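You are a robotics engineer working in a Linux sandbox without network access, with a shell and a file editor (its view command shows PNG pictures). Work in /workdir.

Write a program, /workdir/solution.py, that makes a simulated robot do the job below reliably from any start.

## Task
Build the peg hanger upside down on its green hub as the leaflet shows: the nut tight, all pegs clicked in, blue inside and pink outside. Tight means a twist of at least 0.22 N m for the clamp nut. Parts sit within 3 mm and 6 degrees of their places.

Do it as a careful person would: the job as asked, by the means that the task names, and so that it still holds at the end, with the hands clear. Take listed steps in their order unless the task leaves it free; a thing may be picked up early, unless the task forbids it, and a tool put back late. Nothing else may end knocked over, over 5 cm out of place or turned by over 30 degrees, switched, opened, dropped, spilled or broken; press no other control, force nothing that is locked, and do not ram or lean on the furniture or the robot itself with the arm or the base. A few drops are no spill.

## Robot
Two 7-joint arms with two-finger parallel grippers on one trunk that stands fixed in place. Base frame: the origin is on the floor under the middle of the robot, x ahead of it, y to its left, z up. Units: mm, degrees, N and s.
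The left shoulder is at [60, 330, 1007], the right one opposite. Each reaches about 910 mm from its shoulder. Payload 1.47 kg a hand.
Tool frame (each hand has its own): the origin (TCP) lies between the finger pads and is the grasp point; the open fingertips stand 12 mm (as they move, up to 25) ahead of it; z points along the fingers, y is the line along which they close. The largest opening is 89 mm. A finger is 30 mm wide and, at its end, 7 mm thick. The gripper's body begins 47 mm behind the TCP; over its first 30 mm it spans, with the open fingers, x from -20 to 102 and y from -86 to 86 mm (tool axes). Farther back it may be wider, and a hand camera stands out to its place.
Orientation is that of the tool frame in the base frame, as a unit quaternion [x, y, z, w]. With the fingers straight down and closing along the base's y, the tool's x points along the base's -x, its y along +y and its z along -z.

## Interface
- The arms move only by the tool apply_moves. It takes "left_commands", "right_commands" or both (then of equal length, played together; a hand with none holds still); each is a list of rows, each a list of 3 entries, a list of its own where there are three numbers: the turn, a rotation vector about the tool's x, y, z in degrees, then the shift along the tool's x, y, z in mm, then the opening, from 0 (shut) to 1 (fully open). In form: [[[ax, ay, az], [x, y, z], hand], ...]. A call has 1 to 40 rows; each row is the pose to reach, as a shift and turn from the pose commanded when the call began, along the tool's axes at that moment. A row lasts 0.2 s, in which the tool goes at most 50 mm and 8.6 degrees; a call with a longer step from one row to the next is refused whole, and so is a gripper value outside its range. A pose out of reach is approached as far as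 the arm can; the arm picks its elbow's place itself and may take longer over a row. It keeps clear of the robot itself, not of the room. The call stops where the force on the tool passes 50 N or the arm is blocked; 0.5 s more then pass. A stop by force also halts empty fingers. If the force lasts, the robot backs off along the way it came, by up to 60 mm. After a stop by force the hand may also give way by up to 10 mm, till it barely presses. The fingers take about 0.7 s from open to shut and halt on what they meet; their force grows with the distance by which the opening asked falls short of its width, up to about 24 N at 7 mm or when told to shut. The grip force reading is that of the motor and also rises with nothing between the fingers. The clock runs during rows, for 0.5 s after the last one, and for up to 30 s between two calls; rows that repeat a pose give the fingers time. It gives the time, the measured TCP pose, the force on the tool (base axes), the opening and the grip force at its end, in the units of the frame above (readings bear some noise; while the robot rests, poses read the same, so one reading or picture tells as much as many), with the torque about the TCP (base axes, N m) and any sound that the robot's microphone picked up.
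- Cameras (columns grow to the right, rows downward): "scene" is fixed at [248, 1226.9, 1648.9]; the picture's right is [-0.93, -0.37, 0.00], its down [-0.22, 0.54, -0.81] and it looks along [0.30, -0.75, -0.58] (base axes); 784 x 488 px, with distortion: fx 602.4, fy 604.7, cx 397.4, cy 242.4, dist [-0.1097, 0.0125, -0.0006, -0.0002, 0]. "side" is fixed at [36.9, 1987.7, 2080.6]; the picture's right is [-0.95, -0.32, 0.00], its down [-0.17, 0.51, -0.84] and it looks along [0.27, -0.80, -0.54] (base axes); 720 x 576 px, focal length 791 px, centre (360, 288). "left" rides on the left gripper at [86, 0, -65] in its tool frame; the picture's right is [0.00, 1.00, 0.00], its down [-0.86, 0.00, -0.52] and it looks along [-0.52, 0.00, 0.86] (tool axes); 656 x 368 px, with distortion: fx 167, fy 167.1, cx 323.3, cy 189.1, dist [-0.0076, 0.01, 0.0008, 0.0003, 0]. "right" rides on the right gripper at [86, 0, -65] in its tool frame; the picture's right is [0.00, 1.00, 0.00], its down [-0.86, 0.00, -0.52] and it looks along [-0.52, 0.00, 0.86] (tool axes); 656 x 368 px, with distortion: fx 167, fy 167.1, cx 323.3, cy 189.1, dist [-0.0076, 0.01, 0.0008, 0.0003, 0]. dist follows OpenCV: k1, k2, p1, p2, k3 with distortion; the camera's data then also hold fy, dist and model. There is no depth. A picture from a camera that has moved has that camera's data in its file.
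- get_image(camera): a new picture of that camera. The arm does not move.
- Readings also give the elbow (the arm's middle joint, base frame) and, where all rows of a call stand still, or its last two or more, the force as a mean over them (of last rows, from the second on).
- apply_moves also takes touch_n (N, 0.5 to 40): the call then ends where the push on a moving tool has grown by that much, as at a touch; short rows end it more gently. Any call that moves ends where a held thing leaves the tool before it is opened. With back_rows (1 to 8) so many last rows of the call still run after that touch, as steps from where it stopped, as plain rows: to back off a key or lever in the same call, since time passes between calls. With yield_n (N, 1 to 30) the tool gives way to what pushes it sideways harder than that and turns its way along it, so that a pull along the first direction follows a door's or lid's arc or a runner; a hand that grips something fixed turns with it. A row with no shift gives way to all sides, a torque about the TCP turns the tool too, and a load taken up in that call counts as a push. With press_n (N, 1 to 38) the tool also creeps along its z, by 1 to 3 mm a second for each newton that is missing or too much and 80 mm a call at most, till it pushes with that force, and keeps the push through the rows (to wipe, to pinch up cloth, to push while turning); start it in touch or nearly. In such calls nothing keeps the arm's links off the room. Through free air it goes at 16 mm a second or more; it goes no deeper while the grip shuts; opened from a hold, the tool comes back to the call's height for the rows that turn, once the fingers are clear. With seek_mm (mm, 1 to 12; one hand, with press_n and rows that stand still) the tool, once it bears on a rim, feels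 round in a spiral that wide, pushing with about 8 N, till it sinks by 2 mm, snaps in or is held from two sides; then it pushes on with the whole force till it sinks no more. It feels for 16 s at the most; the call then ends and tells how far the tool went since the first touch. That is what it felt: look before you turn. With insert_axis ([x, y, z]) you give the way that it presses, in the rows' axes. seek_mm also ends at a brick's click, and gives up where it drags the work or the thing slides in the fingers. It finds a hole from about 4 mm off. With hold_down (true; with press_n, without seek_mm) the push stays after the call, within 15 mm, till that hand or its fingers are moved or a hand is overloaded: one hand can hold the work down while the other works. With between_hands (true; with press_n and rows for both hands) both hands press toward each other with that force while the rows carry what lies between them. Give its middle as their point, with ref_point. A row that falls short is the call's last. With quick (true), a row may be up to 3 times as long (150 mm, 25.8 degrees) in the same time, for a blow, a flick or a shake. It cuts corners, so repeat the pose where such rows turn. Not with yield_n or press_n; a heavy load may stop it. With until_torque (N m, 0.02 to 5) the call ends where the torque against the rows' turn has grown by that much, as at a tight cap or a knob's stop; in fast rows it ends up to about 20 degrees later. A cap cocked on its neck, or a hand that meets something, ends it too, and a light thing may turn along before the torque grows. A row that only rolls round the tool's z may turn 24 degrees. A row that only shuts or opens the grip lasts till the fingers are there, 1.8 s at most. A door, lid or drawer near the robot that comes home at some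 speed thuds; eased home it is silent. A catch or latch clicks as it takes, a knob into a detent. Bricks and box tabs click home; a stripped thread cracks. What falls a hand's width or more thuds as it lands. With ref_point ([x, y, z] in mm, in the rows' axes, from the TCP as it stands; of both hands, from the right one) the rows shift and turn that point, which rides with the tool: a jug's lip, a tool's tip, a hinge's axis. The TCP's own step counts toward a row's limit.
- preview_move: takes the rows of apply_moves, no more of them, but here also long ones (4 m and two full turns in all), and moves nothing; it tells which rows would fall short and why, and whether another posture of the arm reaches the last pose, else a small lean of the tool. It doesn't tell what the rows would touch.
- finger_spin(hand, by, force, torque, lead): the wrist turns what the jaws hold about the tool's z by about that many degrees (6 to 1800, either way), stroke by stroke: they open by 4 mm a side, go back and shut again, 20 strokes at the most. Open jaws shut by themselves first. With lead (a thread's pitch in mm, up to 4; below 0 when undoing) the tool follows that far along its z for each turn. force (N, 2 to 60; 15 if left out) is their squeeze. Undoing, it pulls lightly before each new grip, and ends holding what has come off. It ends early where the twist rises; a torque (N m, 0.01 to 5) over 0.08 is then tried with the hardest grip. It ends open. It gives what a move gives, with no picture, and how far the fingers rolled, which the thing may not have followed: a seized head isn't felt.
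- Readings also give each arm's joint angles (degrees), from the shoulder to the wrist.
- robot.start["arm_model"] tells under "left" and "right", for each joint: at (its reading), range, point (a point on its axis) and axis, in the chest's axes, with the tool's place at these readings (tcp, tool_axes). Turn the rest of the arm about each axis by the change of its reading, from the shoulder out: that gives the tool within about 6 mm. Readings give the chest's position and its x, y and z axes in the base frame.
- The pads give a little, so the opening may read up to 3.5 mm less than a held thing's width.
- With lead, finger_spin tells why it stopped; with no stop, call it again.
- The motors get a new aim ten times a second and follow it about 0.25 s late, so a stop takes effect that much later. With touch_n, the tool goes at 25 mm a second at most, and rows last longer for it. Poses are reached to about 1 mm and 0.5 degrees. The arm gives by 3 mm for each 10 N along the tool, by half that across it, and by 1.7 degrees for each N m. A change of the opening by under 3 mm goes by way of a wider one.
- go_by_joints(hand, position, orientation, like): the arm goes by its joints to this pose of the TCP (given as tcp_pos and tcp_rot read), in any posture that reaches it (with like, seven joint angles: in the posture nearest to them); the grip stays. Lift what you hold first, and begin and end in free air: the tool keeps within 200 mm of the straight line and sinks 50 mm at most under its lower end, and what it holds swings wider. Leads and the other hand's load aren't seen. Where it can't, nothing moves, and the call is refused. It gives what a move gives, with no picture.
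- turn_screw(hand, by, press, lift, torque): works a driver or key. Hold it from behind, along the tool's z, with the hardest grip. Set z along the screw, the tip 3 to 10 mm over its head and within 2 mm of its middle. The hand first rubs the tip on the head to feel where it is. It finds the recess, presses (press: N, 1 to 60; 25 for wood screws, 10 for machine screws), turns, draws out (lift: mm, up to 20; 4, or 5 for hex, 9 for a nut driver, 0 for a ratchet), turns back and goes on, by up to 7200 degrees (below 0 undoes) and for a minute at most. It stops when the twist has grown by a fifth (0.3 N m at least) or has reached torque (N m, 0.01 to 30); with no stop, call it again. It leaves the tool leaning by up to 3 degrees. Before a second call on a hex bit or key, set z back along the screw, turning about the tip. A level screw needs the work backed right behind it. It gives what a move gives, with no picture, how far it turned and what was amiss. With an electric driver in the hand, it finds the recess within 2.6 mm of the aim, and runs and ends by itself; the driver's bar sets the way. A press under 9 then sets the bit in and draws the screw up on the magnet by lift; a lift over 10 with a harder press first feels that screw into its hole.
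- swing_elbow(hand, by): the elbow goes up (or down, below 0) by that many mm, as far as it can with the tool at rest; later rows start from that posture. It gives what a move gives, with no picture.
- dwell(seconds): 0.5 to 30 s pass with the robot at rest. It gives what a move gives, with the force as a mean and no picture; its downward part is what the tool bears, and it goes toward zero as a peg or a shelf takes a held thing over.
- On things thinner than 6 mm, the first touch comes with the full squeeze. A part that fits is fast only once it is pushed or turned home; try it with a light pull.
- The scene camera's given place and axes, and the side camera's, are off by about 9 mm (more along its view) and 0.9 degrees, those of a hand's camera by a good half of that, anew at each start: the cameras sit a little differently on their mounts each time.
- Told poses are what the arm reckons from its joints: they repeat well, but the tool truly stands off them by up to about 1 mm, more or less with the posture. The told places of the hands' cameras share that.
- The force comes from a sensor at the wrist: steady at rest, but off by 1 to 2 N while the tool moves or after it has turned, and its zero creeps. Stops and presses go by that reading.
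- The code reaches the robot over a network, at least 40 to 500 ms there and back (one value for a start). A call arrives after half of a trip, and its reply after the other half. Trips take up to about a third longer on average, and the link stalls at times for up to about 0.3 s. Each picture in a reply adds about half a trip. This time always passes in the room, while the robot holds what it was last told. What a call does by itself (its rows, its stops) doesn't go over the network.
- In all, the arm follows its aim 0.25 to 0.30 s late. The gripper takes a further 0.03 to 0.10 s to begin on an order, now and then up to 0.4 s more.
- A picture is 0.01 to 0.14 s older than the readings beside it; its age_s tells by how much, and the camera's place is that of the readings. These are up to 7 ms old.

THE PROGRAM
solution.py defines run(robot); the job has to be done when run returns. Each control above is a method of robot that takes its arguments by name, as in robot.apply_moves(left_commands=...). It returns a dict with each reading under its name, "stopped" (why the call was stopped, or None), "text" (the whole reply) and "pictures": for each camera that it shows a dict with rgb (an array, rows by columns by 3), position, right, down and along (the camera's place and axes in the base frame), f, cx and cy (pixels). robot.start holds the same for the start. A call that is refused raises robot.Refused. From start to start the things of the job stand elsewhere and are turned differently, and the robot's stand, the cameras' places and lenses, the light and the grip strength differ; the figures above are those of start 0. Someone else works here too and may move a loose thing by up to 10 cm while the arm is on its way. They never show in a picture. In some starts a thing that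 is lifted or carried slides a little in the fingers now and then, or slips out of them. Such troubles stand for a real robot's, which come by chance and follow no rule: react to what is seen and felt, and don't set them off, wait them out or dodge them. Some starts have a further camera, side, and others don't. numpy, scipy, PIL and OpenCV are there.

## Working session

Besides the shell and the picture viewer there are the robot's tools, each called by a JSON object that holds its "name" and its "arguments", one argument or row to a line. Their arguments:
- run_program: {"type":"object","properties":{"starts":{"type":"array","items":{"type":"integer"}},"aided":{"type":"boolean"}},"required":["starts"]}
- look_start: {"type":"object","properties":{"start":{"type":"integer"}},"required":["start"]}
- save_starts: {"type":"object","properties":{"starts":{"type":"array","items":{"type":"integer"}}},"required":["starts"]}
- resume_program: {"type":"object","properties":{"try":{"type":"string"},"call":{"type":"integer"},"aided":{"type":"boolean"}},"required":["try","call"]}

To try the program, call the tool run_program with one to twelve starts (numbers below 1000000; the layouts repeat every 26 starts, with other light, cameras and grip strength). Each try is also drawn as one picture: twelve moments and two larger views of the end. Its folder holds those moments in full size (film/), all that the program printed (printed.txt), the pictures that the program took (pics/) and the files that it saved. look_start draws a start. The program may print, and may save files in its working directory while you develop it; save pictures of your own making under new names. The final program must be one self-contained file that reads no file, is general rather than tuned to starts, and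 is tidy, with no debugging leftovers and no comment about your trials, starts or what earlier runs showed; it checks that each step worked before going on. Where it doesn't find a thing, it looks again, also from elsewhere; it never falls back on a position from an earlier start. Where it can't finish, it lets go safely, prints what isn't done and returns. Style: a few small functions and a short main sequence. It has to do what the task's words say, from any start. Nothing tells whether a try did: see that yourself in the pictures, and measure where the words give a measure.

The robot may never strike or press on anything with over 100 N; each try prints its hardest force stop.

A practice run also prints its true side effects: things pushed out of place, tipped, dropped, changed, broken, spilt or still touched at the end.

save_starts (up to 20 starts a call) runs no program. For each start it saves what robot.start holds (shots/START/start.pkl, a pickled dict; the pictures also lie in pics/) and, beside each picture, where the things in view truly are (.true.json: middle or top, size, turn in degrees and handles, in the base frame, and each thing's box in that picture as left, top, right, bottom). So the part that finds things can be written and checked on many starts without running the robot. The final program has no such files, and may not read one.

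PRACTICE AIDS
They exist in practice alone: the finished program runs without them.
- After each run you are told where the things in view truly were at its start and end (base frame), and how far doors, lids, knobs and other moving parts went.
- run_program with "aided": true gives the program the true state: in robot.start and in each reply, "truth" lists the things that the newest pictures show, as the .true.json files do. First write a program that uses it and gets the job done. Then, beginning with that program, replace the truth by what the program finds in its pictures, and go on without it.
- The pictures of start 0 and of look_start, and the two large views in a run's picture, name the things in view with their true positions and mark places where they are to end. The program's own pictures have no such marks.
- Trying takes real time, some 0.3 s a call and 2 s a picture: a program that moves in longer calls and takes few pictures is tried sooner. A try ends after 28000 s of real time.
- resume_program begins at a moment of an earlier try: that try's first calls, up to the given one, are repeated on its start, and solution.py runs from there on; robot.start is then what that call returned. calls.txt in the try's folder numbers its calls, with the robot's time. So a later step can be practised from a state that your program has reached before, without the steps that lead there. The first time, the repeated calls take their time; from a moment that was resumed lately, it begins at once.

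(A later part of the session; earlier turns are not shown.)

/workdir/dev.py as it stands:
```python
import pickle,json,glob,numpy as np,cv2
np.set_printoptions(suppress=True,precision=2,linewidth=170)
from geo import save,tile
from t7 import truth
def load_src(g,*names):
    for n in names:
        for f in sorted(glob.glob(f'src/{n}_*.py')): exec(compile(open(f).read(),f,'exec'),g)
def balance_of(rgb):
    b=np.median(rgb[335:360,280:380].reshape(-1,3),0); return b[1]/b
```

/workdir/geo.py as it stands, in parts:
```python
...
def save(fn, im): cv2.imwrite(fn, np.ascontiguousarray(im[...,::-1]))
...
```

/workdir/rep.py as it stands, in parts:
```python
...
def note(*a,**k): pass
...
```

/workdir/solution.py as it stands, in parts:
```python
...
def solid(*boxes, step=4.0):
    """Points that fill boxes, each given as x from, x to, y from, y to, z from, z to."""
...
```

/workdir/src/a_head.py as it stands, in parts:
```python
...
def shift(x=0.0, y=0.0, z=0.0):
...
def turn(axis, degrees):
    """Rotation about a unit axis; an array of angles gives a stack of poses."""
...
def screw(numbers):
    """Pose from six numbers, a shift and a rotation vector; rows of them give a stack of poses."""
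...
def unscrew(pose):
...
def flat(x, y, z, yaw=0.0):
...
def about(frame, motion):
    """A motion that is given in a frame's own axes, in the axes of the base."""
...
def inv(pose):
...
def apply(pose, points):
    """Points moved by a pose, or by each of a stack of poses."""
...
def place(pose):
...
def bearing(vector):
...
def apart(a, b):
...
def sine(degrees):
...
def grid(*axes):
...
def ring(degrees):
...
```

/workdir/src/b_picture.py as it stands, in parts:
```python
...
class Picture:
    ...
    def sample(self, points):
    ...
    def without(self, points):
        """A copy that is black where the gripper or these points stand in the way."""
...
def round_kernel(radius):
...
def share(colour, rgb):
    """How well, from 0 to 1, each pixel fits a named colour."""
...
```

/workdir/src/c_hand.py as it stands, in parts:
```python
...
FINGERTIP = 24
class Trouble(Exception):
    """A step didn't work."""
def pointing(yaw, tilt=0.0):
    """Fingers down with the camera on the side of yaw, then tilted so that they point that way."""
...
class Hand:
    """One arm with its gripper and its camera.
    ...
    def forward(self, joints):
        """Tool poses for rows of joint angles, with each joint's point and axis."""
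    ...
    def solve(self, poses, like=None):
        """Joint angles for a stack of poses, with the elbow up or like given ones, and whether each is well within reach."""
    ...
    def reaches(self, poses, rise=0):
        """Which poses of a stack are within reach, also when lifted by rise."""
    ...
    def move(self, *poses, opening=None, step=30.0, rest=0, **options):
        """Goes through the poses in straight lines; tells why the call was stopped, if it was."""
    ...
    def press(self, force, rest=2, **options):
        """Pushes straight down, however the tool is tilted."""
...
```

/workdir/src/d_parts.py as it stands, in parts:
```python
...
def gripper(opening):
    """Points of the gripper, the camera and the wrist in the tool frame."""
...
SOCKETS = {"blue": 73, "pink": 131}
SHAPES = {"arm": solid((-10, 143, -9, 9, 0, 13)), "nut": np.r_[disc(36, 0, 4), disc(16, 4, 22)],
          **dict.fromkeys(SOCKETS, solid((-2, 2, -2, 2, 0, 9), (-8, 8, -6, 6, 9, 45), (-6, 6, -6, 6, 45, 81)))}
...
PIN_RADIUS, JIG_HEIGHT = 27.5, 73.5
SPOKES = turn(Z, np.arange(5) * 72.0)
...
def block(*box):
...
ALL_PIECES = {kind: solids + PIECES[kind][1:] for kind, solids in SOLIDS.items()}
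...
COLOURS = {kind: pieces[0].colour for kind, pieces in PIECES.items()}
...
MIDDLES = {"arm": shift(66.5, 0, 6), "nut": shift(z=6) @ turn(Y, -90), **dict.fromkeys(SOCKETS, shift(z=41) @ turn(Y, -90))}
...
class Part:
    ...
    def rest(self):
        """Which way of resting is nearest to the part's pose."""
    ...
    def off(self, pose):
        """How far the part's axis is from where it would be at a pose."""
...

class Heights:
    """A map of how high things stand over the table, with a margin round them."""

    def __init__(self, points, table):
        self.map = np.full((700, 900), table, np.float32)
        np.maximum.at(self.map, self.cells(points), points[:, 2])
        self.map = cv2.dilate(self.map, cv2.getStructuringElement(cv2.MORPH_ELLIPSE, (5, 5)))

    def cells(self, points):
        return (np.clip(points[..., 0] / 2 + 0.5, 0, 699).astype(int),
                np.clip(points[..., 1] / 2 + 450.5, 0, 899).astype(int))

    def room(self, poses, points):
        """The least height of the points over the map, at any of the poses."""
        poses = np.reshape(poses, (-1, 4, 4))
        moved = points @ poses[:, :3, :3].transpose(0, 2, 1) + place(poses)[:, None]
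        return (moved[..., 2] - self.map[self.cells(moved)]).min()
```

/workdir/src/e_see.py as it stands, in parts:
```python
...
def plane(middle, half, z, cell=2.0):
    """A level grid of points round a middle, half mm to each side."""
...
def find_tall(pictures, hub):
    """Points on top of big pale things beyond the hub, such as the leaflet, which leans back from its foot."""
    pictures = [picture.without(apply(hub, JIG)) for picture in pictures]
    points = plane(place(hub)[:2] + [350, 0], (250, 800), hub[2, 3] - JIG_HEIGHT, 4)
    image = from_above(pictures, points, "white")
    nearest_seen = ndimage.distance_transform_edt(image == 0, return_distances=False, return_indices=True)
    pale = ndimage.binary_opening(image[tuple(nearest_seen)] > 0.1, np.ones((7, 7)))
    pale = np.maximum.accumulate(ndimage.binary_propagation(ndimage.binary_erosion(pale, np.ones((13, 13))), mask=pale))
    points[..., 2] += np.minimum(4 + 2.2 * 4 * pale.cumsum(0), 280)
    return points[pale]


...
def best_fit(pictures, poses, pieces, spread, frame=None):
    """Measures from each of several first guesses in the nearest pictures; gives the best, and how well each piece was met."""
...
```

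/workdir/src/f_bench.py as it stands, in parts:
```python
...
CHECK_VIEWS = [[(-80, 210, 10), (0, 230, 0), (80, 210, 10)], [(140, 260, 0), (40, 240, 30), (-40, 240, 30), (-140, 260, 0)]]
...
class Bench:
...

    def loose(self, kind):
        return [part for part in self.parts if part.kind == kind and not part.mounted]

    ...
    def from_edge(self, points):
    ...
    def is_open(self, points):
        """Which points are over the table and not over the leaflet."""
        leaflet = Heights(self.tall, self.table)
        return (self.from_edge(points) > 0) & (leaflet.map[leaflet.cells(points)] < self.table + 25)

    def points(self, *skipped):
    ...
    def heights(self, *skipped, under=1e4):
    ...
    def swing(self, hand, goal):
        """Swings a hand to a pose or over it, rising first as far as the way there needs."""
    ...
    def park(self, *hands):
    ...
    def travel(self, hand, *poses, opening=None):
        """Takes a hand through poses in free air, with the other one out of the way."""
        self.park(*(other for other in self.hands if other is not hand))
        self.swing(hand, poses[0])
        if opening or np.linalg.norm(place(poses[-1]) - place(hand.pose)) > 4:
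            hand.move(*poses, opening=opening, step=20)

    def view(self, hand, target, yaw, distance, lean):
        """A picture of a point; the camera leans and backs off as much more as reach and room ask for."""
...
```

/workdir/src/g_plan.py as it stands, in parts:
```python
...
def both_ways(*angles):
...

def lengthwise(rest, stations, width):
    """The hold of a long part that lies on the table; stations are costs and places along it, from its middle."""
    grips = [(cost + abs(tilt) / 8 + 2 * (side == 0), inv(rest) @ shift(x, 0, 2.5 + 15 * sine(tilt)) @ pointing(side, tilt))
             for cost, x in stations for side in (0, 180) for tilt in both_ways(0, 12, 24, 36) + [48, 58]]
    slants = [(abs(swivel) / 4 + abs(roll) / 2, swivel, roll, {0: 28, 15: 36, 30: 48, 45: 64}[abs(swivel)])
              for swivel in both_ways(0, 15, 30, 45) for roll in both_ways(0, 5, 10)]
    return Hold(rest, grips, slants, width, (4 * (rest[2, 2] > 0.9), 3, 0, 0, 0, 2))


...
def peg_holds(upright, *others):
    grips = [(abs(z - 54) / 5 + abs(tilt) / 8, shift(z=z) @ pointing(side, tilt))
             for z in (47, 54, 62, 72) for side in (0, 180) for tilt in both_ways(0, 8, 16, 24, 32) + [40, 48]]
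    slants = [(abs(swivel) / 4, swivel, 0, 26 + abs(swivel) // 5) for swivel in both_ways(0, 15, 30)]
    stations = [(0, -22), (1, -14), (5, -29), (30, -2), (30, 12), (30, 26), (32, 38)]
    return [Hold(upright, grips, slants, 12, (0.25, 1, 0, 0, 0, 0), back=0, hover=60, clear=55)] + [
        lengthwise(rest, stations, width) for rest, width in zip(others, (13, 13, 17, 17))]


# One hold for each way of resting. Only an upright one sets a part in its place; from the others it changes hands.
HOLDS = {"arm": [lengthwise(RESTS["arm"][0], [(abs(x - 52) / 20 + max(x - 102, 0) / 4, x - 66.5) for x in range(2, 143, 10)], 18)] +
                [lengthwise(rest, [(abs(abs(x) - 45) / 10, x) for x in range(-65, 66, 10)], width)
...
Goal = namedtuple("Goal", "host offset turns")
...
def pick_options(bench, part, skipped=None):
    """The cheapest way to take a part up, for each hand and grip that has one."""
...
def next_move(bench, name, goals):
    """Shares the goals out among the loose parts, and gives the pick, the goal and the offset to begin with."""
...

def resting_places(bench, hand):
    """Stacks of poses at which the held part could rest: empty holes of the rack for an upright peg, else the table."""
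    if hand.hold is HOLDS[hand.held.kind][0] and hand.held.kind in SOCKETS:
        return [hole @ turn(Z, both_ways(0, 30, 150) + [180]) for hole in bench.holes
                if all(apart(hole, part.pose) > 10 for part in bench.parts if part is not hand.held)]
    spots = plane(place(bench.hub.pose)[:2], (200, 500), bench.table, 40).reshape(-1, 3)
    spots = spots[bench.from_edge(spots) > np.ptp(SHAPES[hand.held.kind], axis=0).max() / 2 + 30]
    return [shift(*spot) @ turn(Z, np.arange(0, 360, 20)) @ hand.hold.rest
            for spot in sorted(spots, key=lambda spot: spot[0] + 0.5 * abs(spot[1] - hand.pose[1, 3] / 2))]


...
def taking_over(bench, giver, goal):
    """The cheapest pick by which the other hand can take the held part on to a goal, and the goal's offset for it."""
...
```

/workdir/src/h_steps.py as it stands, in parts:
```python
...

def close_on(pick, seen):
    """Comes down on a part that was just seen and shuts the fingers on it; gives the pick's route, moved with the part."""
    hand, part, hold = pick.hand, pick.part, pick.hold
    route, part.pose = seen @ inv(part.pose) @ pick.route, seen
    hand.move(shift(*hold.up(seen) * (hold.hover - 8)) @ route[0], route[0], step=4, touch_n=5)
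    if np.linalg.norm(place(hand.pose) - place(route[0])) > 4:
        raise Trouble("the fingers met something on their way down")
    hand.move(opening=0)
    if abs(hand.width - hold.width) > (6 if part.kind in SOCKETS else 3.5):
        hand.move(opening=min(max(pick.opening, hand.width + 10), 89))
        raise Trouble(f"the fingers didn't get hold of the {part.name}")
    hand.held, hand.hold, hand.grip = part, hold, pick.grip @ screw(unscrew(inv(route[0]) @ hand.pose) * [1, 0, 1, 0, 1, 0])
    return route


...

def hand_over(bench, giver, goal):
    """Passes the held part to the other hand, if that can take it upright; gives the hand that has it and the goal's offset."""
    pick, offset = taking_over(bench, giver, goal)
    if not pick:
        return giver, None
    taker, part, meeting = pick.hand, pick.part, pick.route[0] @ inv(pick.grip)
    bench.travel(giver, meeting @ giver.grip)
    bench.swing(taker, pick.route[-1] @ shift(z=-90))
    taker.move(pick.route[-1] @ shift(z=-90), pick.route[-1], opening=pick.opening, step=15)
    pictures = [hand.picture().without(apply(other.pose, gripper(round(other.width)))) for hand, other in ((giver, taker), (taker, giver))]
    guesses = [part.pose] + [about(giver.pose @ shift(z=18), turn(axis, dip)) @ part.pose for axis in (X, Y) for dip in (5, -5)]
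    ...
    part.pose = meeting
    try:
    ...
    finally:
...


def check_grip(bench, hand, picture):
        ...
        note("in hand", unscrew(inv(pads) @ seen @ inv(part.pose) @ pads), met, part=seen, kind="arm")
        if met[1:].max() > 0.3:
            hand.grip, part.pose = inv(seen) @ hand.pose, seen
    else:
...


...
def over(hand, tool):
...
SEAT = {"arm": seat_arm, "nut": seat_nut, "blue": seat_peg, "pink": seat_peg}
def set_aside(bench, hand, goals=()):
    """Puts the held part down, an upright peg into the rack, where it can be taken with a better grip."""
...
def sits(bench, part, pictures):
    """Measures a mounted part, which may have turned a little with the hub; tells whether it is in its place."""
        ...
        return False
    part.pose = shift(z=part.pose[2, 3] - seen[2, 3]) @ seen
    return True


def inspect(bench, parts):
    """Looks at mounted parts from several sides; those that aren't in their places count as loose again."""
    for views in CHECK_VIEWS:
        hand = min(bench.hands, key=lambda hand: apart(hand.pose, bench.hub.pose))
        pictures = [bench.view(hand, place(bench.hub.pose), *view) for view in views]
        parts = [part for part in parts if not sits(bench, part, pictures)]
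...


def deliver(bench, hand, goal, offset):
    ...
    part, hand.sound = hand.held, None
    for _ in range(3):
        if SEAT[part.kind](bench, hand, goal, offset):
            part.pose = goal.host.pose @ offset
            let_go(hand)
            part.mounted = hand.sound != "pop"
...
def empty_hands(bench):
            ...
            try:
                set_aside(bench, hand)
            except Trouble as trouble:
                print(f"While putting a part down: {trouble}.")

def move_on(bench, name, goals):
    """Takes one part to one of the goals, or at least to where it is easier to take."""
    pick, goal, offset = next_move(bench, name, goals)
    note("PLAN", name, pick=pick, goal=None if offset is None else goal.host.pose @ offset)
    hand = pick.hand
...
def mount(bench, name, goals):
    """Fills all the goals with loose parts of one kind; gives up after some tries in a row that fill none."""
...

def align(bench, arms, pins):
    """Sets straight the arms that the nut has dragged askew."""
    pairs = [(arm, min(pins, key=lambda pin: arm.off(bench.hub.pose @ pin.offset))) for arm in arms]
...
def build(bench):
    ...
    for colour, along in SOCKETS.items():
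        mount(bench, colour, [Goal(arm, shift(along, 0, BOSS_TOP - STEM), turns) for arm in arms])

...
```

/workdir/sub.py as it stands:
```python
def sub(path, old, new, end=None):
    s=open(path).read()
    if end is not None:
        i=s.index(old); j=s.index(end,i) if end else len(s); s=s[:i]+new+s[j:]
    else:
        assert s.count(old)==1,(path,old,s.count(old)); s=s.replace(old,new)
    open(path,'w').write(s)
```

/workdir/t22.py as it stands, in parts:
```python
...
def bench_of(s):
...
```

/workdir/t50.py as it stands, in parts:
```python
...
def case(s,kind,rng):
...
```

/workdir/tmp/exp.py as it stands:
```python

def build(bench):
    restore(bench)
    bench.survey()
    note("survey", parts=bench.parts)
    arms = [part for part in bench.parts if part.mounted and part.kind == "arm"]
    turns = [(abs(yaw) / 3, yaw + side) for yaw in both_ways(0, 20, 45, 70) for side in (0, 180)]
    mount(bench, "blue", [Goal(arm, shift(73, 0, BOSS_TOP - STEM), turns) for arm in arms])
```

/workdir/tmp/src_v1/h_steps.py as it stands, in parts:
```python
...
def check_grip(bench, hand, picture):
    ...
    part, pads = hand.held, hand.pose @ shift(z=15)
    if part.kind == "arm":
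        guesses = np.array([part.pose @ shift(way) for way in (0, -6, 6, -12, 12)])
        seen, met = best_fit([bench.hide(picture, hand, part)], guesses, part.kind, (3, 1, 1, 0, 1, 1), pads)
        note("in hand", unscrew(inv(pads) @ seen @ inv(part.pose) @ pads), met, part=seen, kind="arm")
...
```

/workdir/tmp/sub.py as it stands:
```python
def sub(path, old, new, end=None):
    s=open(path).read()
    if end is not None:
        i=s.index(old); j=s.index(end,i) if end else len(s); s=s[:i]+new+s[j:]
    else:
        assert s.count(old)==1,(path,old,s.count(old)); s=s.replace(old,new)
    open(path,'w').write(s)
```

```bash
cd /workdir && export OMP_NUM_THREADS=1 && python - <<'EOF'
from sub import sub
sub('src/h_steps.py','def hand_over(bench, giver, goal):','''def look_in_hand(bench, hand):
    """Shows the held part to the other hand's camera, and measures how it has slid or swung between the pads."""
    part, other = hand.held, bench.other(hand)
    showing, watching = (shift(450, 0, bench.table + 250) @ turn(X, -45 * each.side) @ pointing(180) for each in (hand, other))
    bench.travel(hand, showing @ shift(z=-25))
    bench.swing(other, watching @ shift(z=-125))
    other.move(watching @ shift(z=-125), opening=89)
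    picture, pads = other.picture().without(apply(hand.pose, gripper(round(hand.width)))), hand.pose @ shift(z=15)
    slides = grid(range(-21, 22, 3), [0], range(-21, 22, 3), [0], range(-70, 71, 4), [0]).reshape(-1, 6)
    poses = about(pads, screw(slides)) @ part.pose
    cover = share(COLOURS[part.kind], picture.sample(apply(poses, SHAPES[part.kind][::7]))).mean(1) - abs(slides).sum(1) / 1000
    seen, met = best_fit([picture], [poses[cover.argmax()], part.pose], ALL_PIECES[part.kind], (3, 0.5, 3, 0, 3, 0), pads)
    note("shown", slides[cover.argmax()], round(cover.max(), 2), unscrew(inv(pads) @ seen @ inv(part.pose) @ pads), met, part=seen, kind=part.kind)
    if met.max() > 0.2:
        hand.grip, part.pose = inv(seen) @ hand.pose, seen


def hand_over(bench, giver, goal):
    """Passes the held part to the other hand, if that can take it upright; gives the hand that has it and the goal's offset."""
    look_in_hand(bench, giver)
    pick, offset = taking_over(bench, giver, goal)
    if not pick:
        return giver, None
    taker, part, meeting = pick.hand, pick.part, pick.route[0] @ inv(pick.grip)
    bench.travel(giver, meeting @ giver.grip)
    bench.swing(taker, pick.route[-1] @ shift(z=-90))
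    taker.move(pick.route[-1] @ shift(z=-90), pick.route[-1], opening=pick.opening, step=15)
    note("taking over", "taker", place(pick.grip), pick.grip[:3, 2], "giver", place(giver.grip), giver.grip[:3, 2])
    seen, part.pose = part.pose, meeting
''',end='    try:\n        close_on')
sub('src/h_steps.py','        if met[1:].max() > 0.3:\n            hand.grip','        if np.sort(met[1:])[-2] > 0.6:\n            hand.grip')
sub('src/h_steps.py','''    part.pose = shift(z=part.pose[2, 3] - seen[2, 3]) @ seen
''','''    if part.kind == "arm":
        part.pose = shift(z=part.pose[2, 3] - seen[2, 3]) @ seen
''')
sub('src/h_steps.py','''            try:
                set_aside(bench, hand)''','''            try:
                look_in_hand(bench, hand)
                set_aside(bench, hand)''')
sub('src/h_steps.py','    for _ in range(3):\n        if SEAT','    for _ in range(2):\n        if SEAT')
sub('src/h_steps.py','def move_on(bench, name, goals):','''def press_home(bench, peg):
    """Presses with shut fingertips on a peg that stands in its socket unclicked."""
    top, tops = apply(peg.pose, 80 * Z), bench.heights(peg)
    for yaw, tilt, hand in itertools.product((0, 90, 180, 270), (0, 20, 40), bench.hands):
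        tool = flat(*top, bearing(top - hand.shoulder) + yaw) @ pointing(0, tilt) @ shift(15 * (tilt > 0), 0, -FINGERTIP)
        if hand.reaches(tool, 25)[0] and tops.room(tool, gripper(0)) > 2:
            bench.travel(hand, shift(z=25) @ tool, opening=0)
            hand.move(shift(z=8) @ tool, shift(z=-3) @ tool, step=1, touch_n=5)
            hand.press(10, rest=5)
            note("pressed home", over(hand, tool), hand.sound)
            hand.move(shift(z=25) @ tool, step=15)
            peg.mounted = True
            return inspect(bench, [peg])
    raise Trouble(f"the {peg.name} can't be pressed home")


def move_on(bench, name, goals):''')
sub('src/h_steps.py','''    pick, goal, offset = next_move(bench, name, goals)
''','''    for part, goal in itertools.product(bench.loose(name), goals):
        if name in SOCKETS and part.off(goal.host.pose @ goal.offset) < 6:
            return press_home(bench, part)
    pick, goal, offset = next_move(bench, name, goals)
''')
sub('src/h_steps.py','''    for _ in range(3):
        inspect(bench, arms)
        skewed = [(arm, pin) for arm, pin in pairs if arm.off(bench.hub.pose @ pin.offset) > 1.8]
''','''    for _ in range(3):
        pictures = [bench.view(bench.nearest(bench.hub), place(bench.hub.pose), *view) for view in CHECK_VIEWS[0]]
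        skewed = [(arm, pin) for arm, pin in pairs if sits(bench, arm, pictures) and arm.off(bench.hub.pose @ pin.offset) > 2.5]
''')
sub('src/h_steps.py','''        hand = min(bench.hands, key=lambda hand: apart(hand.pose, bench.hub.pose))
        pictures = [bench.view(hand, place''','''        pictures = [bench.view(bench.nearest(bench.hub), place''')
sub('src/h_steps.py','''    align(bench, arms, pins)
    turns =''','''    turns =''')
sub('src/h_steps.py','''        mount(bench, colour, [Goal(arm''','''        align(bench, arms, pins)
        mount(bench, colour, [Goal(arm''')
sub('src/f_bench.py','''    def loose(self, kind):''','''    def other(self, hand):
        return self.hands[hand is self.hands[0]]

    def nearest(self, part):
        return min(self.hands, key=lambda hand: apart(hand.pose, part.pose))

    def loose(self, kind):''')
sub('src/f_bench.py','self.park(*(other for other in self.hands if other is not hand))','self.park(self.other(hand))')
sub('src/f_bench.py','        if opening or np','        if opening is not None or np')
EOF
cat > tmp/drop.py <<'EOF'

# dev only: lets carried parts fall now and then, as real slips do
DROPS = dict(arm=0.3, nut=0.3, blue=0.2, pink=0.2)
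_take, _hswing = take, Hand.swing
def _rng():
    if not hasattr(SPY, "_r") or callable(SPY._r):
        SPY.__dict__["_r"] = np.random.default_rng(int(abs(SPY.start["left_tcp_pos"][0] * 10 + SPY.start["right_tcp_pos"][1] * 1000) + SPY.start["pictures"]["left"]["f"] * 100))
    return SPY._r
def _fall(hand, ahead, step):
    note("DROP", hand.held.kind, place(hand.pose))
    hand.held = None
    hand.move(ahead, opening=hand.width + 25, step=step)
    hand.move(opening=0)
    raise Trouble("a part slipped out of the fingers")
def take(bench, pick):
    hand, rng = pick.hand, _rng()
    hand.fall_after = None
    if rng.random() < DROPS[pick.part.kind] and SPY.__dict__.get("falls", 0) < 3:
        SPY.__dict__["falls"] = SPY.__dict__.get("falls", 0) + 1
        if rng.random() < (0.15 if pick.part.kind in SOCKETS else 0.5):
            route = pick.route.copy()
            route[-1] = shift(z=-rng.uniform(0, 55)) @ route[-1]
            _take(bench, pick._replace(route=route))
            _fall(hand, shift(z=20) @ hand.pose, 10)
        _take(bench, pick)
        hand.fall_after = rng.uniform(0, 230)
    else:
        _take(bench, pick)
def _swing(hand, goal):
    if hand.held and getattr(hand, "fall_after", None) is not None:
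        way = np.linspace(hand.joints, goal, 50); poses = hand.forward(way)[0]
        run = np.r_[0, np.cumsum(np.linalg.norm(np.diff(place(poses), axis=0), axis=1))]
        k = int(np.clip(np.searchsorted(run, hand.fall_after), 1, 42)); hand.fall_after = None
        _hswing(hand, way[k])
        _fall(hand, poses[min(k + 5, 49)], 30)
    return _hswing(hand, goal)
Hand.swing = _swing
EOF
cat > t58.py <<'EOF'
from t22 import *
b=bench_of(0)
for hand in b.hands:
    s=shift(450,0,970)@turn(X,-45*hand.side)@pointing(180)
    for z in (-25,-125): print(hand.name,hand.solve(s@shift(z=z)), hand.solve(hand.home)[0])
EOF
python t58.py; grep -n "def bench_of" -A22 t22.py
```

```text
left (array([[ 25.24,  -5.79,   0.  , 130.42,  57.31,  49.47, 168.33]]), array([ True])) [[-35.12 -29.1    0.   129.36  -0.    79.73 -35.13]]
left (array([[ 13.35, -14.43,   0.  , 127.58,  49.58,  64.65, 171.86]]), array([False])) [[-35.12 -29.1    0.   129.36  -0.    79.73 -35.13]]
right (array([[ 25.25,  -5.78,   0.  , 130.41,  57.31,  49.46, 168.34]]), array([ True])) [[-35.14 -29.14   0.   129.39   0.    79.76 -35.13]]
right (array([[ 13.36, -14.42,   0.  , 127.58,  49.58,  64.64, 171.88]]), array([False])) [[-35.14 -29.14   0.   129.39   0.    79.76 -35.13]]
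7:def bench_of(s):
8-    class R: start=pickle.load(open(f'shots/{s}/start.pkl','rb'))
9-    R.start.setdefault('stopped',None); R.start.setdefault('text','')
10-    b=Bench(R); th,h=truth(s); hub=flat(h[0]+.5,h[1],793.5); b.hub,b.table=Part('hub',hub),720.
11-    for t in th:
12-        c=t['centre']
13-        if t['name']=='hanger arm': b.parts.append(Part('arm',flat(c[0],c[1],720,t['yaw'])@shift(-66.5)))
14-        if t['name']=='clamp nut': b.parts.append(Part('nut',flat(c[0],c[1],720)))
15-    pg=sorted({tuple(t['centre'][:2]) for t in th if t['name']=='swivel peg'}); rc=place(hub)[:2]-[14.5,315]
16-    for k,(dx,dy) in enumerate(itertools.product(range(-96,97,48),(-30,30))): b.parts.append(Part(COL[k],flat(rc[0]+dx,rc[1]+dy,727)))
17-    pad=solid((-32,32,-32,32,0,16))
18-    b.fixed=np.concatenate([apply(hub,JIG)]+[pad+[*place(p.pose)[:2],720] for p in b.parts if p.kind in SOCKETS])
19-    x,y=place(hub)[:2]; b.outline=ConvexHull([[x-220,y-620],[x+450,y-620],[x+450,y+680],[x-220,y+680]]).equations; b.tall=np.zeros((0,3)); b.holes=[p.pose for p in b.parts if p.kind in SOCKETS]
20-    return b
21-def goals_of(b,name):
22-    if name=='arm': return [Goal(b.hub,k@shift(PIN_RADIUS),[(0,0)]) for k in SPOKES]
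23-    if name=='nut': return [Goal(b.hub,shift(z=12),[(abs(y)/90,y) for y in range(-180,180,15)])]
24-    return [Goal(p,shift(SOCKETS[name],0,5.5),[(abs(y)/3,y+h) for y in both_ways(0,20,45,70) for h in(0,180)]) for p in b.parts if p.kind=='arm']
25-def desc(pick):
26-    k=pick.hold; g=pick.grip; f=g@shift(z=k.back); tilt=np.degrees(np.arccos(np.clip(-(k.rest@g)[2,2],-1,1)))
27-    d=unscrew(pick.route[0]@inv(pick.part.pose@g))[3:]; ex=apart(pick.route[1],pick.route[2])
28-    return f"{pick.hand.name[0]}{f[0 if pick.part.kind=='arm' else 2,3]:.0f}"+(f"t{tilt:.0f}" if tilt>1 else '')+(f"w{d[2]:.0f}" if abs(d[2])>5 and pick.part.kind!='nut' else '')+(f"r{np.hypot(*d[:2]):.0f}" if np.hypot(*d[:2])>1 else '')+(f"x{ex:.0f}" if ex else '')
29-if __name__=='__main__':
```

```bash
cd /workdir && export OMP_NUM_THREADS=1 && python - <<'EOF'
from sub import sub
sub('src/h_steps.py','''    showing, watching = (shift(450, 0, bench.table + 250) @ turn(X, -45 * each.side) @ pointing(180) for each in (hand, other))''','''    showing, watching = (shift(550, 0, bench.table + 250) @ turn(Y, -30) @ turn(X, -45 * each.side) @ pointing(0) for each in (hand, other))''')
sub('t22.py','solid((-32,32,-32,32,0,16))','solid((-24,24,-24,24,0,16))')
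sub('t58.py','shift(450,0,970)@turn(X,-45*hand.side)@pointing(180)','shift(550,0,970)@turn(Y,-30)@turn(X,-45*hand.side)@pointing(0)')
EOF
python t58.py; python -c "
import pickle;print(pickle.load(open('shots/0/start.pkl','rb'))['arm_model']['left']['range'])"; ./build.sh a b c d e e2 f g h tmp/spy.py tmp/state.py tmp/exp.py; sed -i 's/^    restore(bench)$/    restore(bench)/' solution.py
```

```text
left (array([[ 28.44,   1.35,   0.  , 126.74,  79.68,  27.45, -50.84]]), array([ True])) [[-35.12 -29.1    0.   129.36  -0.    79.73 -35.13]]
left (array([[ 19.33, -15.36,   0.  , 135.4 ,  65.92,  37.07, -40.67]]), array([ True])) [[-35.12 -29.1    0.   129.36  -0.    79.73 -35.13]]
right (array([[ 28.47,   1.34,   0.  , 126.74,  79.69,  27.42, -50.83]]), array([ True])) [[-35.14 -29.14   0.   129.39   0.    79.76 -35.13]]
right (array([[ 19.37, -15.38,   0.  , 135.42,  65.92,  37.04, -40.64]]), array([ True])) [[-35.14 -29.14   0.   129.39   0.    79.76 -35.13]]
[[-175.0, 175.0], [-116.0, 118.0], [-175.0, 175.0], [-3.0, 181.0], [-175.0, 175.0], [-95.0, 178.0], [-175.0, 175.0]]
```

{"name": "resume_program", "arguments": {
  "try": "027_start3",
  "call": 342,
  "aided": true
}}

```text
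start 3: the program ran to its end; ended at 1907 s after 832 calls; force stops 0; side effects: none; picture: runs/031_start3/film.png
truly, at the start (base frame, mm): hanger arm middle [339.0, 467.0, 727.0], turned 19.0 degrees; hanger arm middle [399.0, 168.0, 727.0], turned 178.0 degrees; hanger arm middle [380.0, 262.0, 727.0], turned -6.0 degrees; hanger arm middle [562.0, 181.0, 727.0], turned 37.0 degrees; hanger arm middle [491.0, 327.0, 727.0], turned -97.0 degrees; swivel peg middle [332.0, -235.0, 767.0], turned 0.0 degrees; swivel peg middle [380.0, -235.0, 767.0], turned 0.0 degrees; swivel peg middle [428.0, -295.0, 767.0], turned 0.0 degrees; swivel peg middle [476.0, -235.0, 767.0], turned 0.0 degrees; swivel peg middle [332.0, -295.0, 767.0], turned 0.0 degrees; swivel peg middle [524.0, -295.0, 767.0], turned 0.0 degrees; swivel peg middle [428.0, -235.0, 767.0], turned 0.0 degrees; swivel peg middle [524.0, -235.0, 767.0], turned 0.0 degrees; swivel peg middle [476.0, -295.0, 767.0], turned 0.0 degrees; swivel peg middle [380.0, -295.0, 767.0], turned 0.0 degrees; clamp nut middle [693.0, 9.0, 731.0], turned -32.0 degrees
truly, at the end (base frame, mm): hanger arm middle [366.0, 104.0, 801.0], turned 145.0 degrees; hanger arm middle [475.0, -38.0, 801.0], turned -69.0 degrees; hanger arm middle [470.0, 140.0, 801.0], turned 74.0 degrees; hanger arm middle [369.0, -7.0, 801.0], turned -142.0 degrees; hanger arm middle [536.0, 53.0, 801.0], turned 2.0 degrees; swivel peg middle [379.0, -195.0, 727.0], turned 81.0 degrees; swivel peg middle [380.0, -235.0, 767.0], turned 0.0 degrees; swivel peg middle [543.0, 53.0, 840.0], turned 1.0 degrees; swivel peg middle [476.0, -235.0, 767.0], turned 0.0 degrees; swivel peg middle [364.0, -11.0, 840.0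], turned -143.0 degrees; swivel peg middle [524.0, -295.0, 767.0], turned 0.0 degrees; swivel peg middle [361.0, 108.0, 840.0], turned -37.0 degrees; swivel peg middle [524.0, -235.0, 767.0], turned 0.0 degrees; swivel peg middle [471.0, 146.0, 840.0], turned 71.0 degrees; swivel peg middle [380.0, -295.0, 767.0], turned 0.0 degrees; clamp nut middle [443.0, 50.0, 817.0], turned -53.0 degrees
Looking again: the fingers didn't get hold of the blue peg.
Looking again: no blue peg is found within reach.
Looking again: no blue peg is found within reach.
Looking again: no blue peg is found within reach.
Looking again: no blue peg is found within reach.
Looking again: no blue peg is found within reach.
Looking again: no blue peg is found within reach.
Stopped: a blue peg couldn't be fitted. Not fitted: 1 x blue peg, 5 x pink peg
END hub None arms 5 nut [817.0] pegs 4 outer [] tilt 0
```

```bash
cd /workdir && awk 'NR>104' runs/031_start3/trace.txt | cut -c1-240 | head -70
```

```text
   # fine 0.72 True rest 3 [-0.8, -0.7, -0.3] ERR [0.  0.4 0.7] yaw 0.8 tilt 91
   # survey 
     blue [332, -295]; pink [524, -295]; pink [524, -235]; pink [379, -295]; pink [476, -235]; pink [380, -235]; blue [382, -193]
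   # PLAN blue rest 3 cost 26 left at [ 341.5 -184.8  728.4] grip [-0.   1.1 12. ] tilt 24 side 0 slant [ -7.8   5.2 -49. ] exit [-120.    0.    0.] goal [473.5 -43.7 799.2 -72. ]
104 855.9 apply r 1r  [361.6, -185.3, 831.1] F [0.5, -0.2, 1.4] w 89.0  cpu 3.8
105 857.7 go_by r   [414.1, -372.6, 937.8] F [0.4, 0.2, 0.2] w 89.0  
106 859.5 go_by r   [329.5, -520.2, 1056.6] F [0.3, 0.3, -0.4] w 89.0  
107 862.0 go_by l   [525.3, 190.7, 971.9] F [0.1, -0.1, -0.1] w 89.0  
108 863.9 go_by l   [351.3, -177.0, 852.3] F [-0.6, -0.2, 0.4] w 89.0  
109 865.4 apply l 4r  [351.3, -177.1, 785.3] F [-0.4, -0.4, 0.0] w 64.0  
110 pic left 25 
   # last look blue [1.73, 0.0, 0.0, -0.0, -0.02, 0.0] [0.53, 0.5] ERR [0.4 2.1 0.7] yaw 0.8 tilt 91
111 867.8 apply l 8r {'touch_n': 5} [352.3, -174.9, 756.9] F [-0.2, 0.4, 0.0] w 64.0  
112 869.2 apply l 1r  [352.3, -174.9, 756.9] F [-0.2, 0.3, 0.1] w 0.0  
113 870.6 apply l 1r  [352.3, -174.9, 756.9] F [-0.2, 0.4, 0.0] w 64.0  
   # TROUBLE the fingers didn't get hold of the blue peg
114 871.5 apply l 1r  [351.7, -174.5, 786.2] F [0.1, -0.3, -0.2] w 64.0  
115 873.0 go_by l   [416.9, 28.8, 908.1] F [-0.1, 0.2, 0.4] w 64.0  
116 874.6 go_by l   [374.3, 214.5, 920.5] F [-0.5, -0.3, 0.8] w 64.0  
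117 875.9 apply l 1r  [375.7, 214.3, 920.8] F [-0.3, -0.1, 0.8] w 89.0  
118 pic left 26 
119 877.8 go_by l   [364.7, 217.5, 879.7] F [0.0, 0.4, 0.4] w 89.0  
120 879.6 go_by l   [374.0, 250.4, 860.0] F [-0.4, -0.4, 0.3] w 89.0  
121 881.3 go_by l   [409.6, 284.2, 867.2] F [-1.8, -0.4, 0.8] w 89.0 ['JOINTS [-7.0, 0.0, 7.0, -0.0, -1.0, 1.0, 1.0]'] 
122 pic left 27 
123 883.2 go_by l   [379.8, 316.8, 889.2] F [-1.0, 0.0, 0.7] w 89.0  
124 885.0 go_by l   [370.9, 338.2, 918.8] F [-0.2, 0.1, 0.2] w 89.0  
125 886.7 go_by l   [372.4, 375.1, 960.9] F [-0.6, -0.1, 1.1] w 89.0  
126 pic left 28 
127 888.6 go_by l   [359.4, 415.7, 918.5] F [0.0, 0.3, 0.7] w 89.0  
128 890.4 go_by l   [360.9, 437.7, 886.9] F [-0.3, 0.1, 0.2] w 89.0  
129 892.1 go_by l   [382.7, 472.4, 866.8] F [-0.9, 0.0, 0.2] w 89.0  
130 pic left 29 
131 893.8 go_by l   [368.2, 481.0, 921.5] F [-0.1, 0.4, 0.3] w 89.0  
132 895.3 go_by l   [351.2, 498.7, 983.7] F [0.3, 0.5, 0.3] w 89.0  
133 896.9 go_by l   [329.9, 520.0, 1057.3] F [0.3, 0.2, 0.1] w 89.0  
134 898.5 go_by r   [431.5, -334.3, 970.7] F [0.2, 0.1, 0.1] w 89.0  
135 900.0 go_by r   [364.2, -130.5, 916.2] F [-0.1, -0.1, 0.4] w 89.0  
136 pic right 30 
137 901.9 go_by r   [340.0, -122.6, 863.3] F [0.2, -0.1, -0.1] w 89.0  
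138 903.6 go_by r   [344.2, -155.9, 842.9] F [0.3, 0.1, 0.2] w 89.0  
139 905.4 go_by r   [382.6, -188.2, 866.5] F [0.1, -0.2, 0.5] w 89.0 ['JOINTS [-5.0, 0.0, 6.0, 0.0, -1.0, 0.0, 1.0]'] 
140 pic right 31 
141 907.3 go_by r   [362.5, -226.6, 888.5] F [0.3, 0.1, -0.1] w 89.0  
142 909.0 go_by r   [360.7, -249.7, 917.9] F [0.0, 0.0, 0.0] w 89.0  
143 910.8 go_by r   [372.6, -285.4, 960.9] F [0.0, 0.2, 0.1] w 89.0  
144 pic right 32 
145 912.7 go_by r   [371.5, -327.0, 917.4] F [0.1, 0.3, 0.2] w 89.0  
146 914.5 go_by r   [379.1, -348.2, 886.3] F [0.1, 0.1, 0.1] w 89.0  
147 916.2 go_by r   [409.2, -375.4, 866.9] F [-0.3, 0.3, 0.9] w 89.0  
148 pic right 33 
149 919.9 apply r 2r  [409.1, -375.4, 926.7] F [-0.2, 0.1, 1.0] w 89.0  cpu 2.3
150 921.6 go_by r   [442.3, -355.3, 861.4] F [0.0, 0.4, 0.3] w 89.0 ['JOINTS [-10.0, -0.0, 10.0, -0.0, 0.0, 0.0, -0.0]'] 
151 923.3 go_by r   [502.4, -284.9, 867.0] F [0.2, 0.1, 0.1] w 89.0 ['JOINTS [-8.0, 0.0, 8.0, -0.0, 1.0, 0.0, -1.0]'] 
152 925.0 go_by r   [510.4, -126.6, 926.3] F [-0.4, 0.8, 0.1] w 89.0  
153 926.2 apply r 3r  [512.2, -128.1, 872.1] F [-0.1, 0.3, 0.4] w 89.0  
154 pic right 34 
155 927.8 go_by r   [471.3, -389.9, 890.3] F [0.1, 0.3, 0.0] w 89.0  
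156 pic right 35 
157 929.7 go_by r   [452.2, -363.8, 853.0] F [0.3, 0.1, 0.3] w 89.0  
158 931.5 go_by r   [402.6, -372.1, 852.1] F [0.3, 0.0, 0.6] w 89.0  
159 933.3 go_by r   [343.4, -404.5, 900.9] F [0.2, -0.3, 1.4] w 89.0  
160 pic right 36 
161 935.2 go_by r   [358.2, -354.1, 893.7] F [0.4, -0.2, 0.3] w 89.0  
162 937.0 go_by r   [366.8, -300.5, 887.8] F [0.6, 0.0, -0.2] w 89.0  
163 938.8 go_by r   [370.9, -245.6, 884.2] F [0.3, 0.2, -0.5] w 89.0  
164 940.5 go_by r   [369.8, -190.2, 881.5] F [0.5, 0.1, 0.1] w 89.0 ['JOINTS [-5.0, 0.0, 5.0, -0.0, -0.0, 0.0, 0.0]'] 
165 942.3 go_by r   [363.2, -134.2, 880.6] F [0.2, 0.3, 1.2] w 89.0 ['JOINTS [-9.0, 0.0, 10.0, -0.0, -1.0, -0.0, 1.0]'] 
166 944.1 go_by r   [351.6, -79.5, 880.7] F [0.1, 0.1, 2.0] w 89.0 ['JOINTS [-5.0, -0.0, 5.0, 0.0, -1.0, -0.0, 0.0]'] 
167 pic right 37 
```

```bash
cd /workdir && export OMP_NUM_THREADS=1
python - <<'EOF'
from sub import sub
sub('src/d_parts.py','class Heights:','''class Heights:
    """A map of how high things stand over the table and how far down they reach, with a margin round them."""

    def __init__(self, points, table):
        self.table, self.tops, self.bottoms = table, np.full((700, 900), table, np.float32), np.full((700, 900), 1e4, np.float32)
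        np.maximum.at(self.tops, self.cells(points), points[:, 2])
        np.minimum.at(self.bottoms, self.cells(points), points[:, 2])
        self.tops, self.bottoms = cv2.dilate(self.tops, round_kernel(2)), cv2.erode(self.bottoms, round_kernel(2))

    def cells(self, points):
        return (np.clip(points[..., 0] / 2 + 0.5, 0, 699).astype(int),
                np.clip(points[..., 1] / 2 + 450.5, 0, 899).astype(int))

    def over(self, points):
        return points[..., 2] - self.tops[self.cells(points)]

    def room(self, poses, points):
        """The least height of the points over the map, at any of the poses."""
        return self.over(apply(np.reshape(poses, (-1, 4, 4)), points)).min()

    def hits(self, points):
        """Which points are neither over nor under the things."""
        return (self.over(points) < 1.5) & (np.maximum(points[..., 2] + 4 - self.bottoms[self.cells(points)], self.table + 1 - points[..., 2]) > 0)
''',end='')
sub('src/f_bench.py','''        leaflet = Heights(self.tall, self.table)
        return (self.from_edge(points) > 0) & (leaflet.map[leaflet.cells(points)] < self.table + 25)''','''        leaflet = Heights(self.tall, self.table)
        return (self.from_edge(points) > 0) & (leaflet.tops[leaflet.cells(points)] < self.table + 25)''')
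sub('src/e_see.py','''    return points[pale]''','''    return points[pale]''')
sub('src/g_plan.py','def resting_places(bench, hand):','''def pushes(part):
    """Pushes on a lying part, each as a point on its axis, a way, and the pose in which that should leave the part."""
    middle, half = part.pose @ MIDDLES[part.kind], {"arm": 76, "nut": 0}.get(part.kind, 40)
    for station, heading, length in itertools.product(both_ways(0, 0.75 * half), range(0, 360, 45), (35, 70)):
        point, way = apply(middle, station * X), length * ring(bearing(middle[:3, 0]) + heading)
        along, across, _ = length * ring(heading) * station / (station ** 2 + half ** 2 / 3 + 1)
        if heading % 180 or not station:
            yield point, way, shift(*point + way) @ turn(Z, np.degrees(np.arctan2(across, 1 + along))) @ shift(*-point) @ part.pose


def push_route(bench, tops, own, point, way):
    """A hand and its route for a push with shut fingers: in along their length, the way itself, and out again."""
    body, ahead, backs = gripper(0), ring(bearing(way)), np.arange(-30, 120, 3)
    for tilt, yaw in itertools.product((0, 15, 30, -30, 45, 58), sorted(range(0, 360, 15), key=lambda yaw: -sine(yaw))):
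        tool = flat(*point[:2], max(point[2] - 8, bench.table + 3), bearing(way) + yaw) @ pointing(0, tilt) @ shift(15 * np.sign(tilt), 0, -FINGERTIP)
        touching = (own.over(apply(tool, body[body[:, 2] > -16]) - backs[:, None, None] * ahead) < 1.5).any(1)
        start = shift(*-ahead * (backs[touching].max(initial=0) + 4)) @ tool
        end = shift(*way + 6 * ahead) @ start
        route = np.array([start @ shift(z=-70), start, end, end @ shift(z=-70)])
        if (not any(tops.hits(apply(pose, body)).any() for pose in np.linspace(route[:-1], route[1:], 9)[::-1].reshape(-1, 4, 4))
                and tops.room(route[::3], body) > 3):
            for hand in bench.hands:
                if hand.reaches(route, 40).all():
                    return hand, route


def best_push(bench, part):
    """The push, as a hand, its route and the part's pose after it, that takes a part farthest into the open."""
    tops, own, others = bench.heights(part), Heights(part.points(), bench.table - 9), bench.points(part)
    tall, shape = KDTree(others[others[:, 2] > bench.table + 45, :2]), SHAPES[part.kind][::3]
    openness = lambda pose: np.minimum(tall.query(apply(pose, shape)[:, :2])[0], 80).mean()
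    rubs = lambda pose: tops.hits(apply(shift(z=2) @ pose, shape)).mean()
    for point, way, pose in sorted(pushes(part), key=lambda push: -openness(push[2])):
        if (bench.from_edge(apply(pose, shape)).min() > 15 and bench.is_open(apply(pose, shape)).all()
                and max(rubs(pose), rubs((pose + part.pose) / 2)) <= rubs(part.pose) + 0.05):
            found = push_route(bench, tops, own, point, way)
            if found:
                return *found, pose


def resting_places(bench, hand):''')
sub('src/g_plan.py','''def lengthwise(rest, stations, width):''','''def lengthwise(rest, stations, width, swivels=(0, 15, 30)):''')
sub('src/g_plan.py','for swivel in both_ways(0, 15, 30, 45) for roll','for swivel in both_ways(*swivels) for roll')
sub('src/g_plan.py','for x in range(2, 143, 10)], 18)] +','for x in range(2, 143, 10)], 18, (0, 15, 30, 45))] +')
sub('src/g_plan.py','stations = [(0, -22), (1, -14), (5, -29), (30, -2), (30, 12), (30, 26), (32, 38)]','stations = [(1, -22), (0, -14), (30, -2), (30, 12), (30, 26)]')
EOF
grep -n "\.map" src/*.py; cat > t59.py <<'EOF'
# nudge planner dry run: real drop places + random ones; predicted outcomes with noise
from t22 import *
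from t50 import case
rng=np.random.default_rng(int(sys.argv[2])); N=int(sys.argv[3]); ok=bad=0
for s in range(N):
    s=int(rng.integers(26)); kind=rng.choice(sys.argv[1].split()); b,part,goals=case(s,kind,rng); t=time.time()
    if b.from_edge(part.middle())<10: continue
    line=f'{s} {kind} r{part.rest()} {(part.middle()-place(b.hub.pose))[:2].round().astype(int).tolist()} y{bearing((part.pose@MIDDLES[kind])[:3,0]):.0f}'
    for k in range(5):
        picks=pick_options(b,part)
        if picks: line+=f' PICK {min(p.cost for p in picks.values()):.0f}'; break
        r=best_push(b,part)
        if not r: line+=' STUCK'; break
        hand,route,pose=r; line+=f' |{hand.name[0]} t{np.degrees(np.arcsin(route[0][2,0])):.0f}'
        part.pose=pose; part.pose=about(shift(*part.middle()),flat(*rng.normal(0,4,2),0,rng.normal(0,8)))@pose
        line+=f'>{(part.middle()-place(b.hub.pose))[:2].round().astype(int).tolist()}'
    good='PICK' in line; ok+=good; bad+=not good
    if k or not good: print(line,f'{time.time()-t:.0f}s',flush=True)
print(ok,bad)
EOF
(timeout 550 python t59.py "blue pink" 1 40 > tmp/o1.txt 2>&1 & timeout 550 python t59.py "arm arm nut" 2 40 > tmp/o2.txt 2>&1; wait); cat tmp/o1.txt tmp/o2.txt
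```

```text
src/e2_stray.py:20:        cover, spill = (ndimage.map_coordinates(filled, (apply(middles, sample) - low).T / cell, order=1).mean(0) for sample in samples)
25 blue r4 [104, -104] y165 STUCK 10s
4 blue r2 [36, -57] y-128 STUCK 5s
18 blue r2 [-23, -66] y-62 STUCK 5s
19 blue r2 [-71, -42] y-68 STUCK 5s
2 pink r3 [36, -47] y72 STUCK 4s
24 blue r4 [16, 77] y-102 |l t58>[36, 97] STUCK 9s
7 pink r4 [173, -31] y-22 STUCK 6s
18 pink r2 [-77, 60] y104 |l t58>[-72, 25] STUCK 9s
16 blue r2 [99, -64] y60 STUCK 6s
5 blue r3 [7, -71] y-165 STUCK 5s
14 blue r2 [-50, 31] y98 STUCK 4s
13 pink r2 [-43, -76] y-171 |r t58>[-34, -71] |l t58>[-17, -60] STUCK 11s
28 12
4 nut r1 [-87, -56] y78 |l t58>[-76, -81] |r t30>[-105, -54] |l t15>[-77, -72] |r t30>[-91, -41] |l t58>[-77, -75] 8s
14 arm r0 [42, -44] y83 STUCK 6s
8 nut r1 [-88, -6] y-40 |l t45>[-63, 20] STUCK 3s
17 nut r1 [212, -22] y-114 |r t45>[240, -9] |r t45>[258, 19] |l t45>[294, -2] STUCK 21s
21 nut r1 [80, -62] y-137 |r t58>[56, -90] |l t15>[17, -91] |l t30>[44, -70] STUCK 7s
7 arm r2 [86, 132] y-57 |l t45>[107, 112] PICK 12 7s
4 nut r1 [-45, -75] y124 STUCK 2s
22 nut r1 [-76, 19] y-154 STUCK 2s
21 nut r1 [62, -38] y76 STUCK 2s
14 nut r1 [-124, -24] y-131 |r t0>[-101, -5] |l t45>[-83, 31] |l t30>[-52, 47] STUCK 6s
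19 nut r1 [80, -48] y76 |r t30>[62, -17] STUCK 4s
30 10
```

```bash
cd /workdir && export OMP_NUM_THREADS=1 && cat > t60.py <<'EOF'
# where can a shut fingertip get to near the jig?
from t22 import *
from geo import save,tile
ims=[]
body=gripper(0); tips=block(-15,15,-7,7,24,24)
def orient(spins):
    out=[]
    for lean,toward,spin in itertools.product((0,20,35,48,58,64),range(0,360,12),spins):
        if not lean and spin: continue
        tool=pointing(toward,lean)@turn(Z,spin); p=apply(tool,tips); low=p[p[:,2]<p[:,2].min()+1].mean(0); tool=shift(*-low)@tool
        if apply(tool,body)[:,2].min()>-1: out.append(tool)
    return np.array(out)
for s,m in ((int(sys.argv[1]),0),(int(sys.argv[1]),5)):
    b=bench_of(s); hub=b.hub.pose; arms=[p for p in b.parts if p.kind=='arm']
    for p,k in zip(arms,SPOKES): p.pose=hub@k@shift(PIN_RADIUS)
    b.loose('nut')[0].pose=hub@shift(z=12)
    for p,a in list(zip(b.loose('blue'),arms))[:m]: p.pose=a.pose@shift(73,0,5)
    tops=b.heights(); G=plane(place(hub)[:2]+[0,-50],(200,260),723,10); im=np.zeros(G.shape[:2]+(3,),np.uint8)
    for ch,O in ((0,orient([0,180])),(1,orient(range(0,360,30)))):
        B=apply(O,body); coarse=B[:,::17]
        for idx in np.ndindex(G.shape[:2]):
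            c=np.flatnonzero(~tops.hits(coarse+G[idx]).any(1)); 
            if len(c)>len(O)*.4: im[idx][ch]=200; continue
            c=c[~tops.hits(B[c]+G[idx]).any(1)]
            if len(c) and any(h.reaches(shift(*G[idx])@O[c[::len(c)//30+1]]).any() for h in b.hands): im[idx][ch]=200
    im[...,2]=255*(tops.over(G)<0); ims.append(cv2.resize(im[::-1,::-1],None,fx=9,fy=9,interpolation=cv2.INTER_NEAREST)); print(place(hub))
save(f'tmp/r{sys.argv[1]}.png',np.hstack(ims))
EOF
(python t60.py 3 & python t60.py 12; wait); python -c "
import cv2,numpy as np
cv2.imwrite('tmp/a.png',np.vstack([cv2.imread('tmp/r3.png'),cv2.imread('tmp/r12.png')]))"
```

```text
[442.5  50.  793.5]
[442.5  50.  793.5]
[642.5  50.  793.5]
[642.5  50.  793.5]
```

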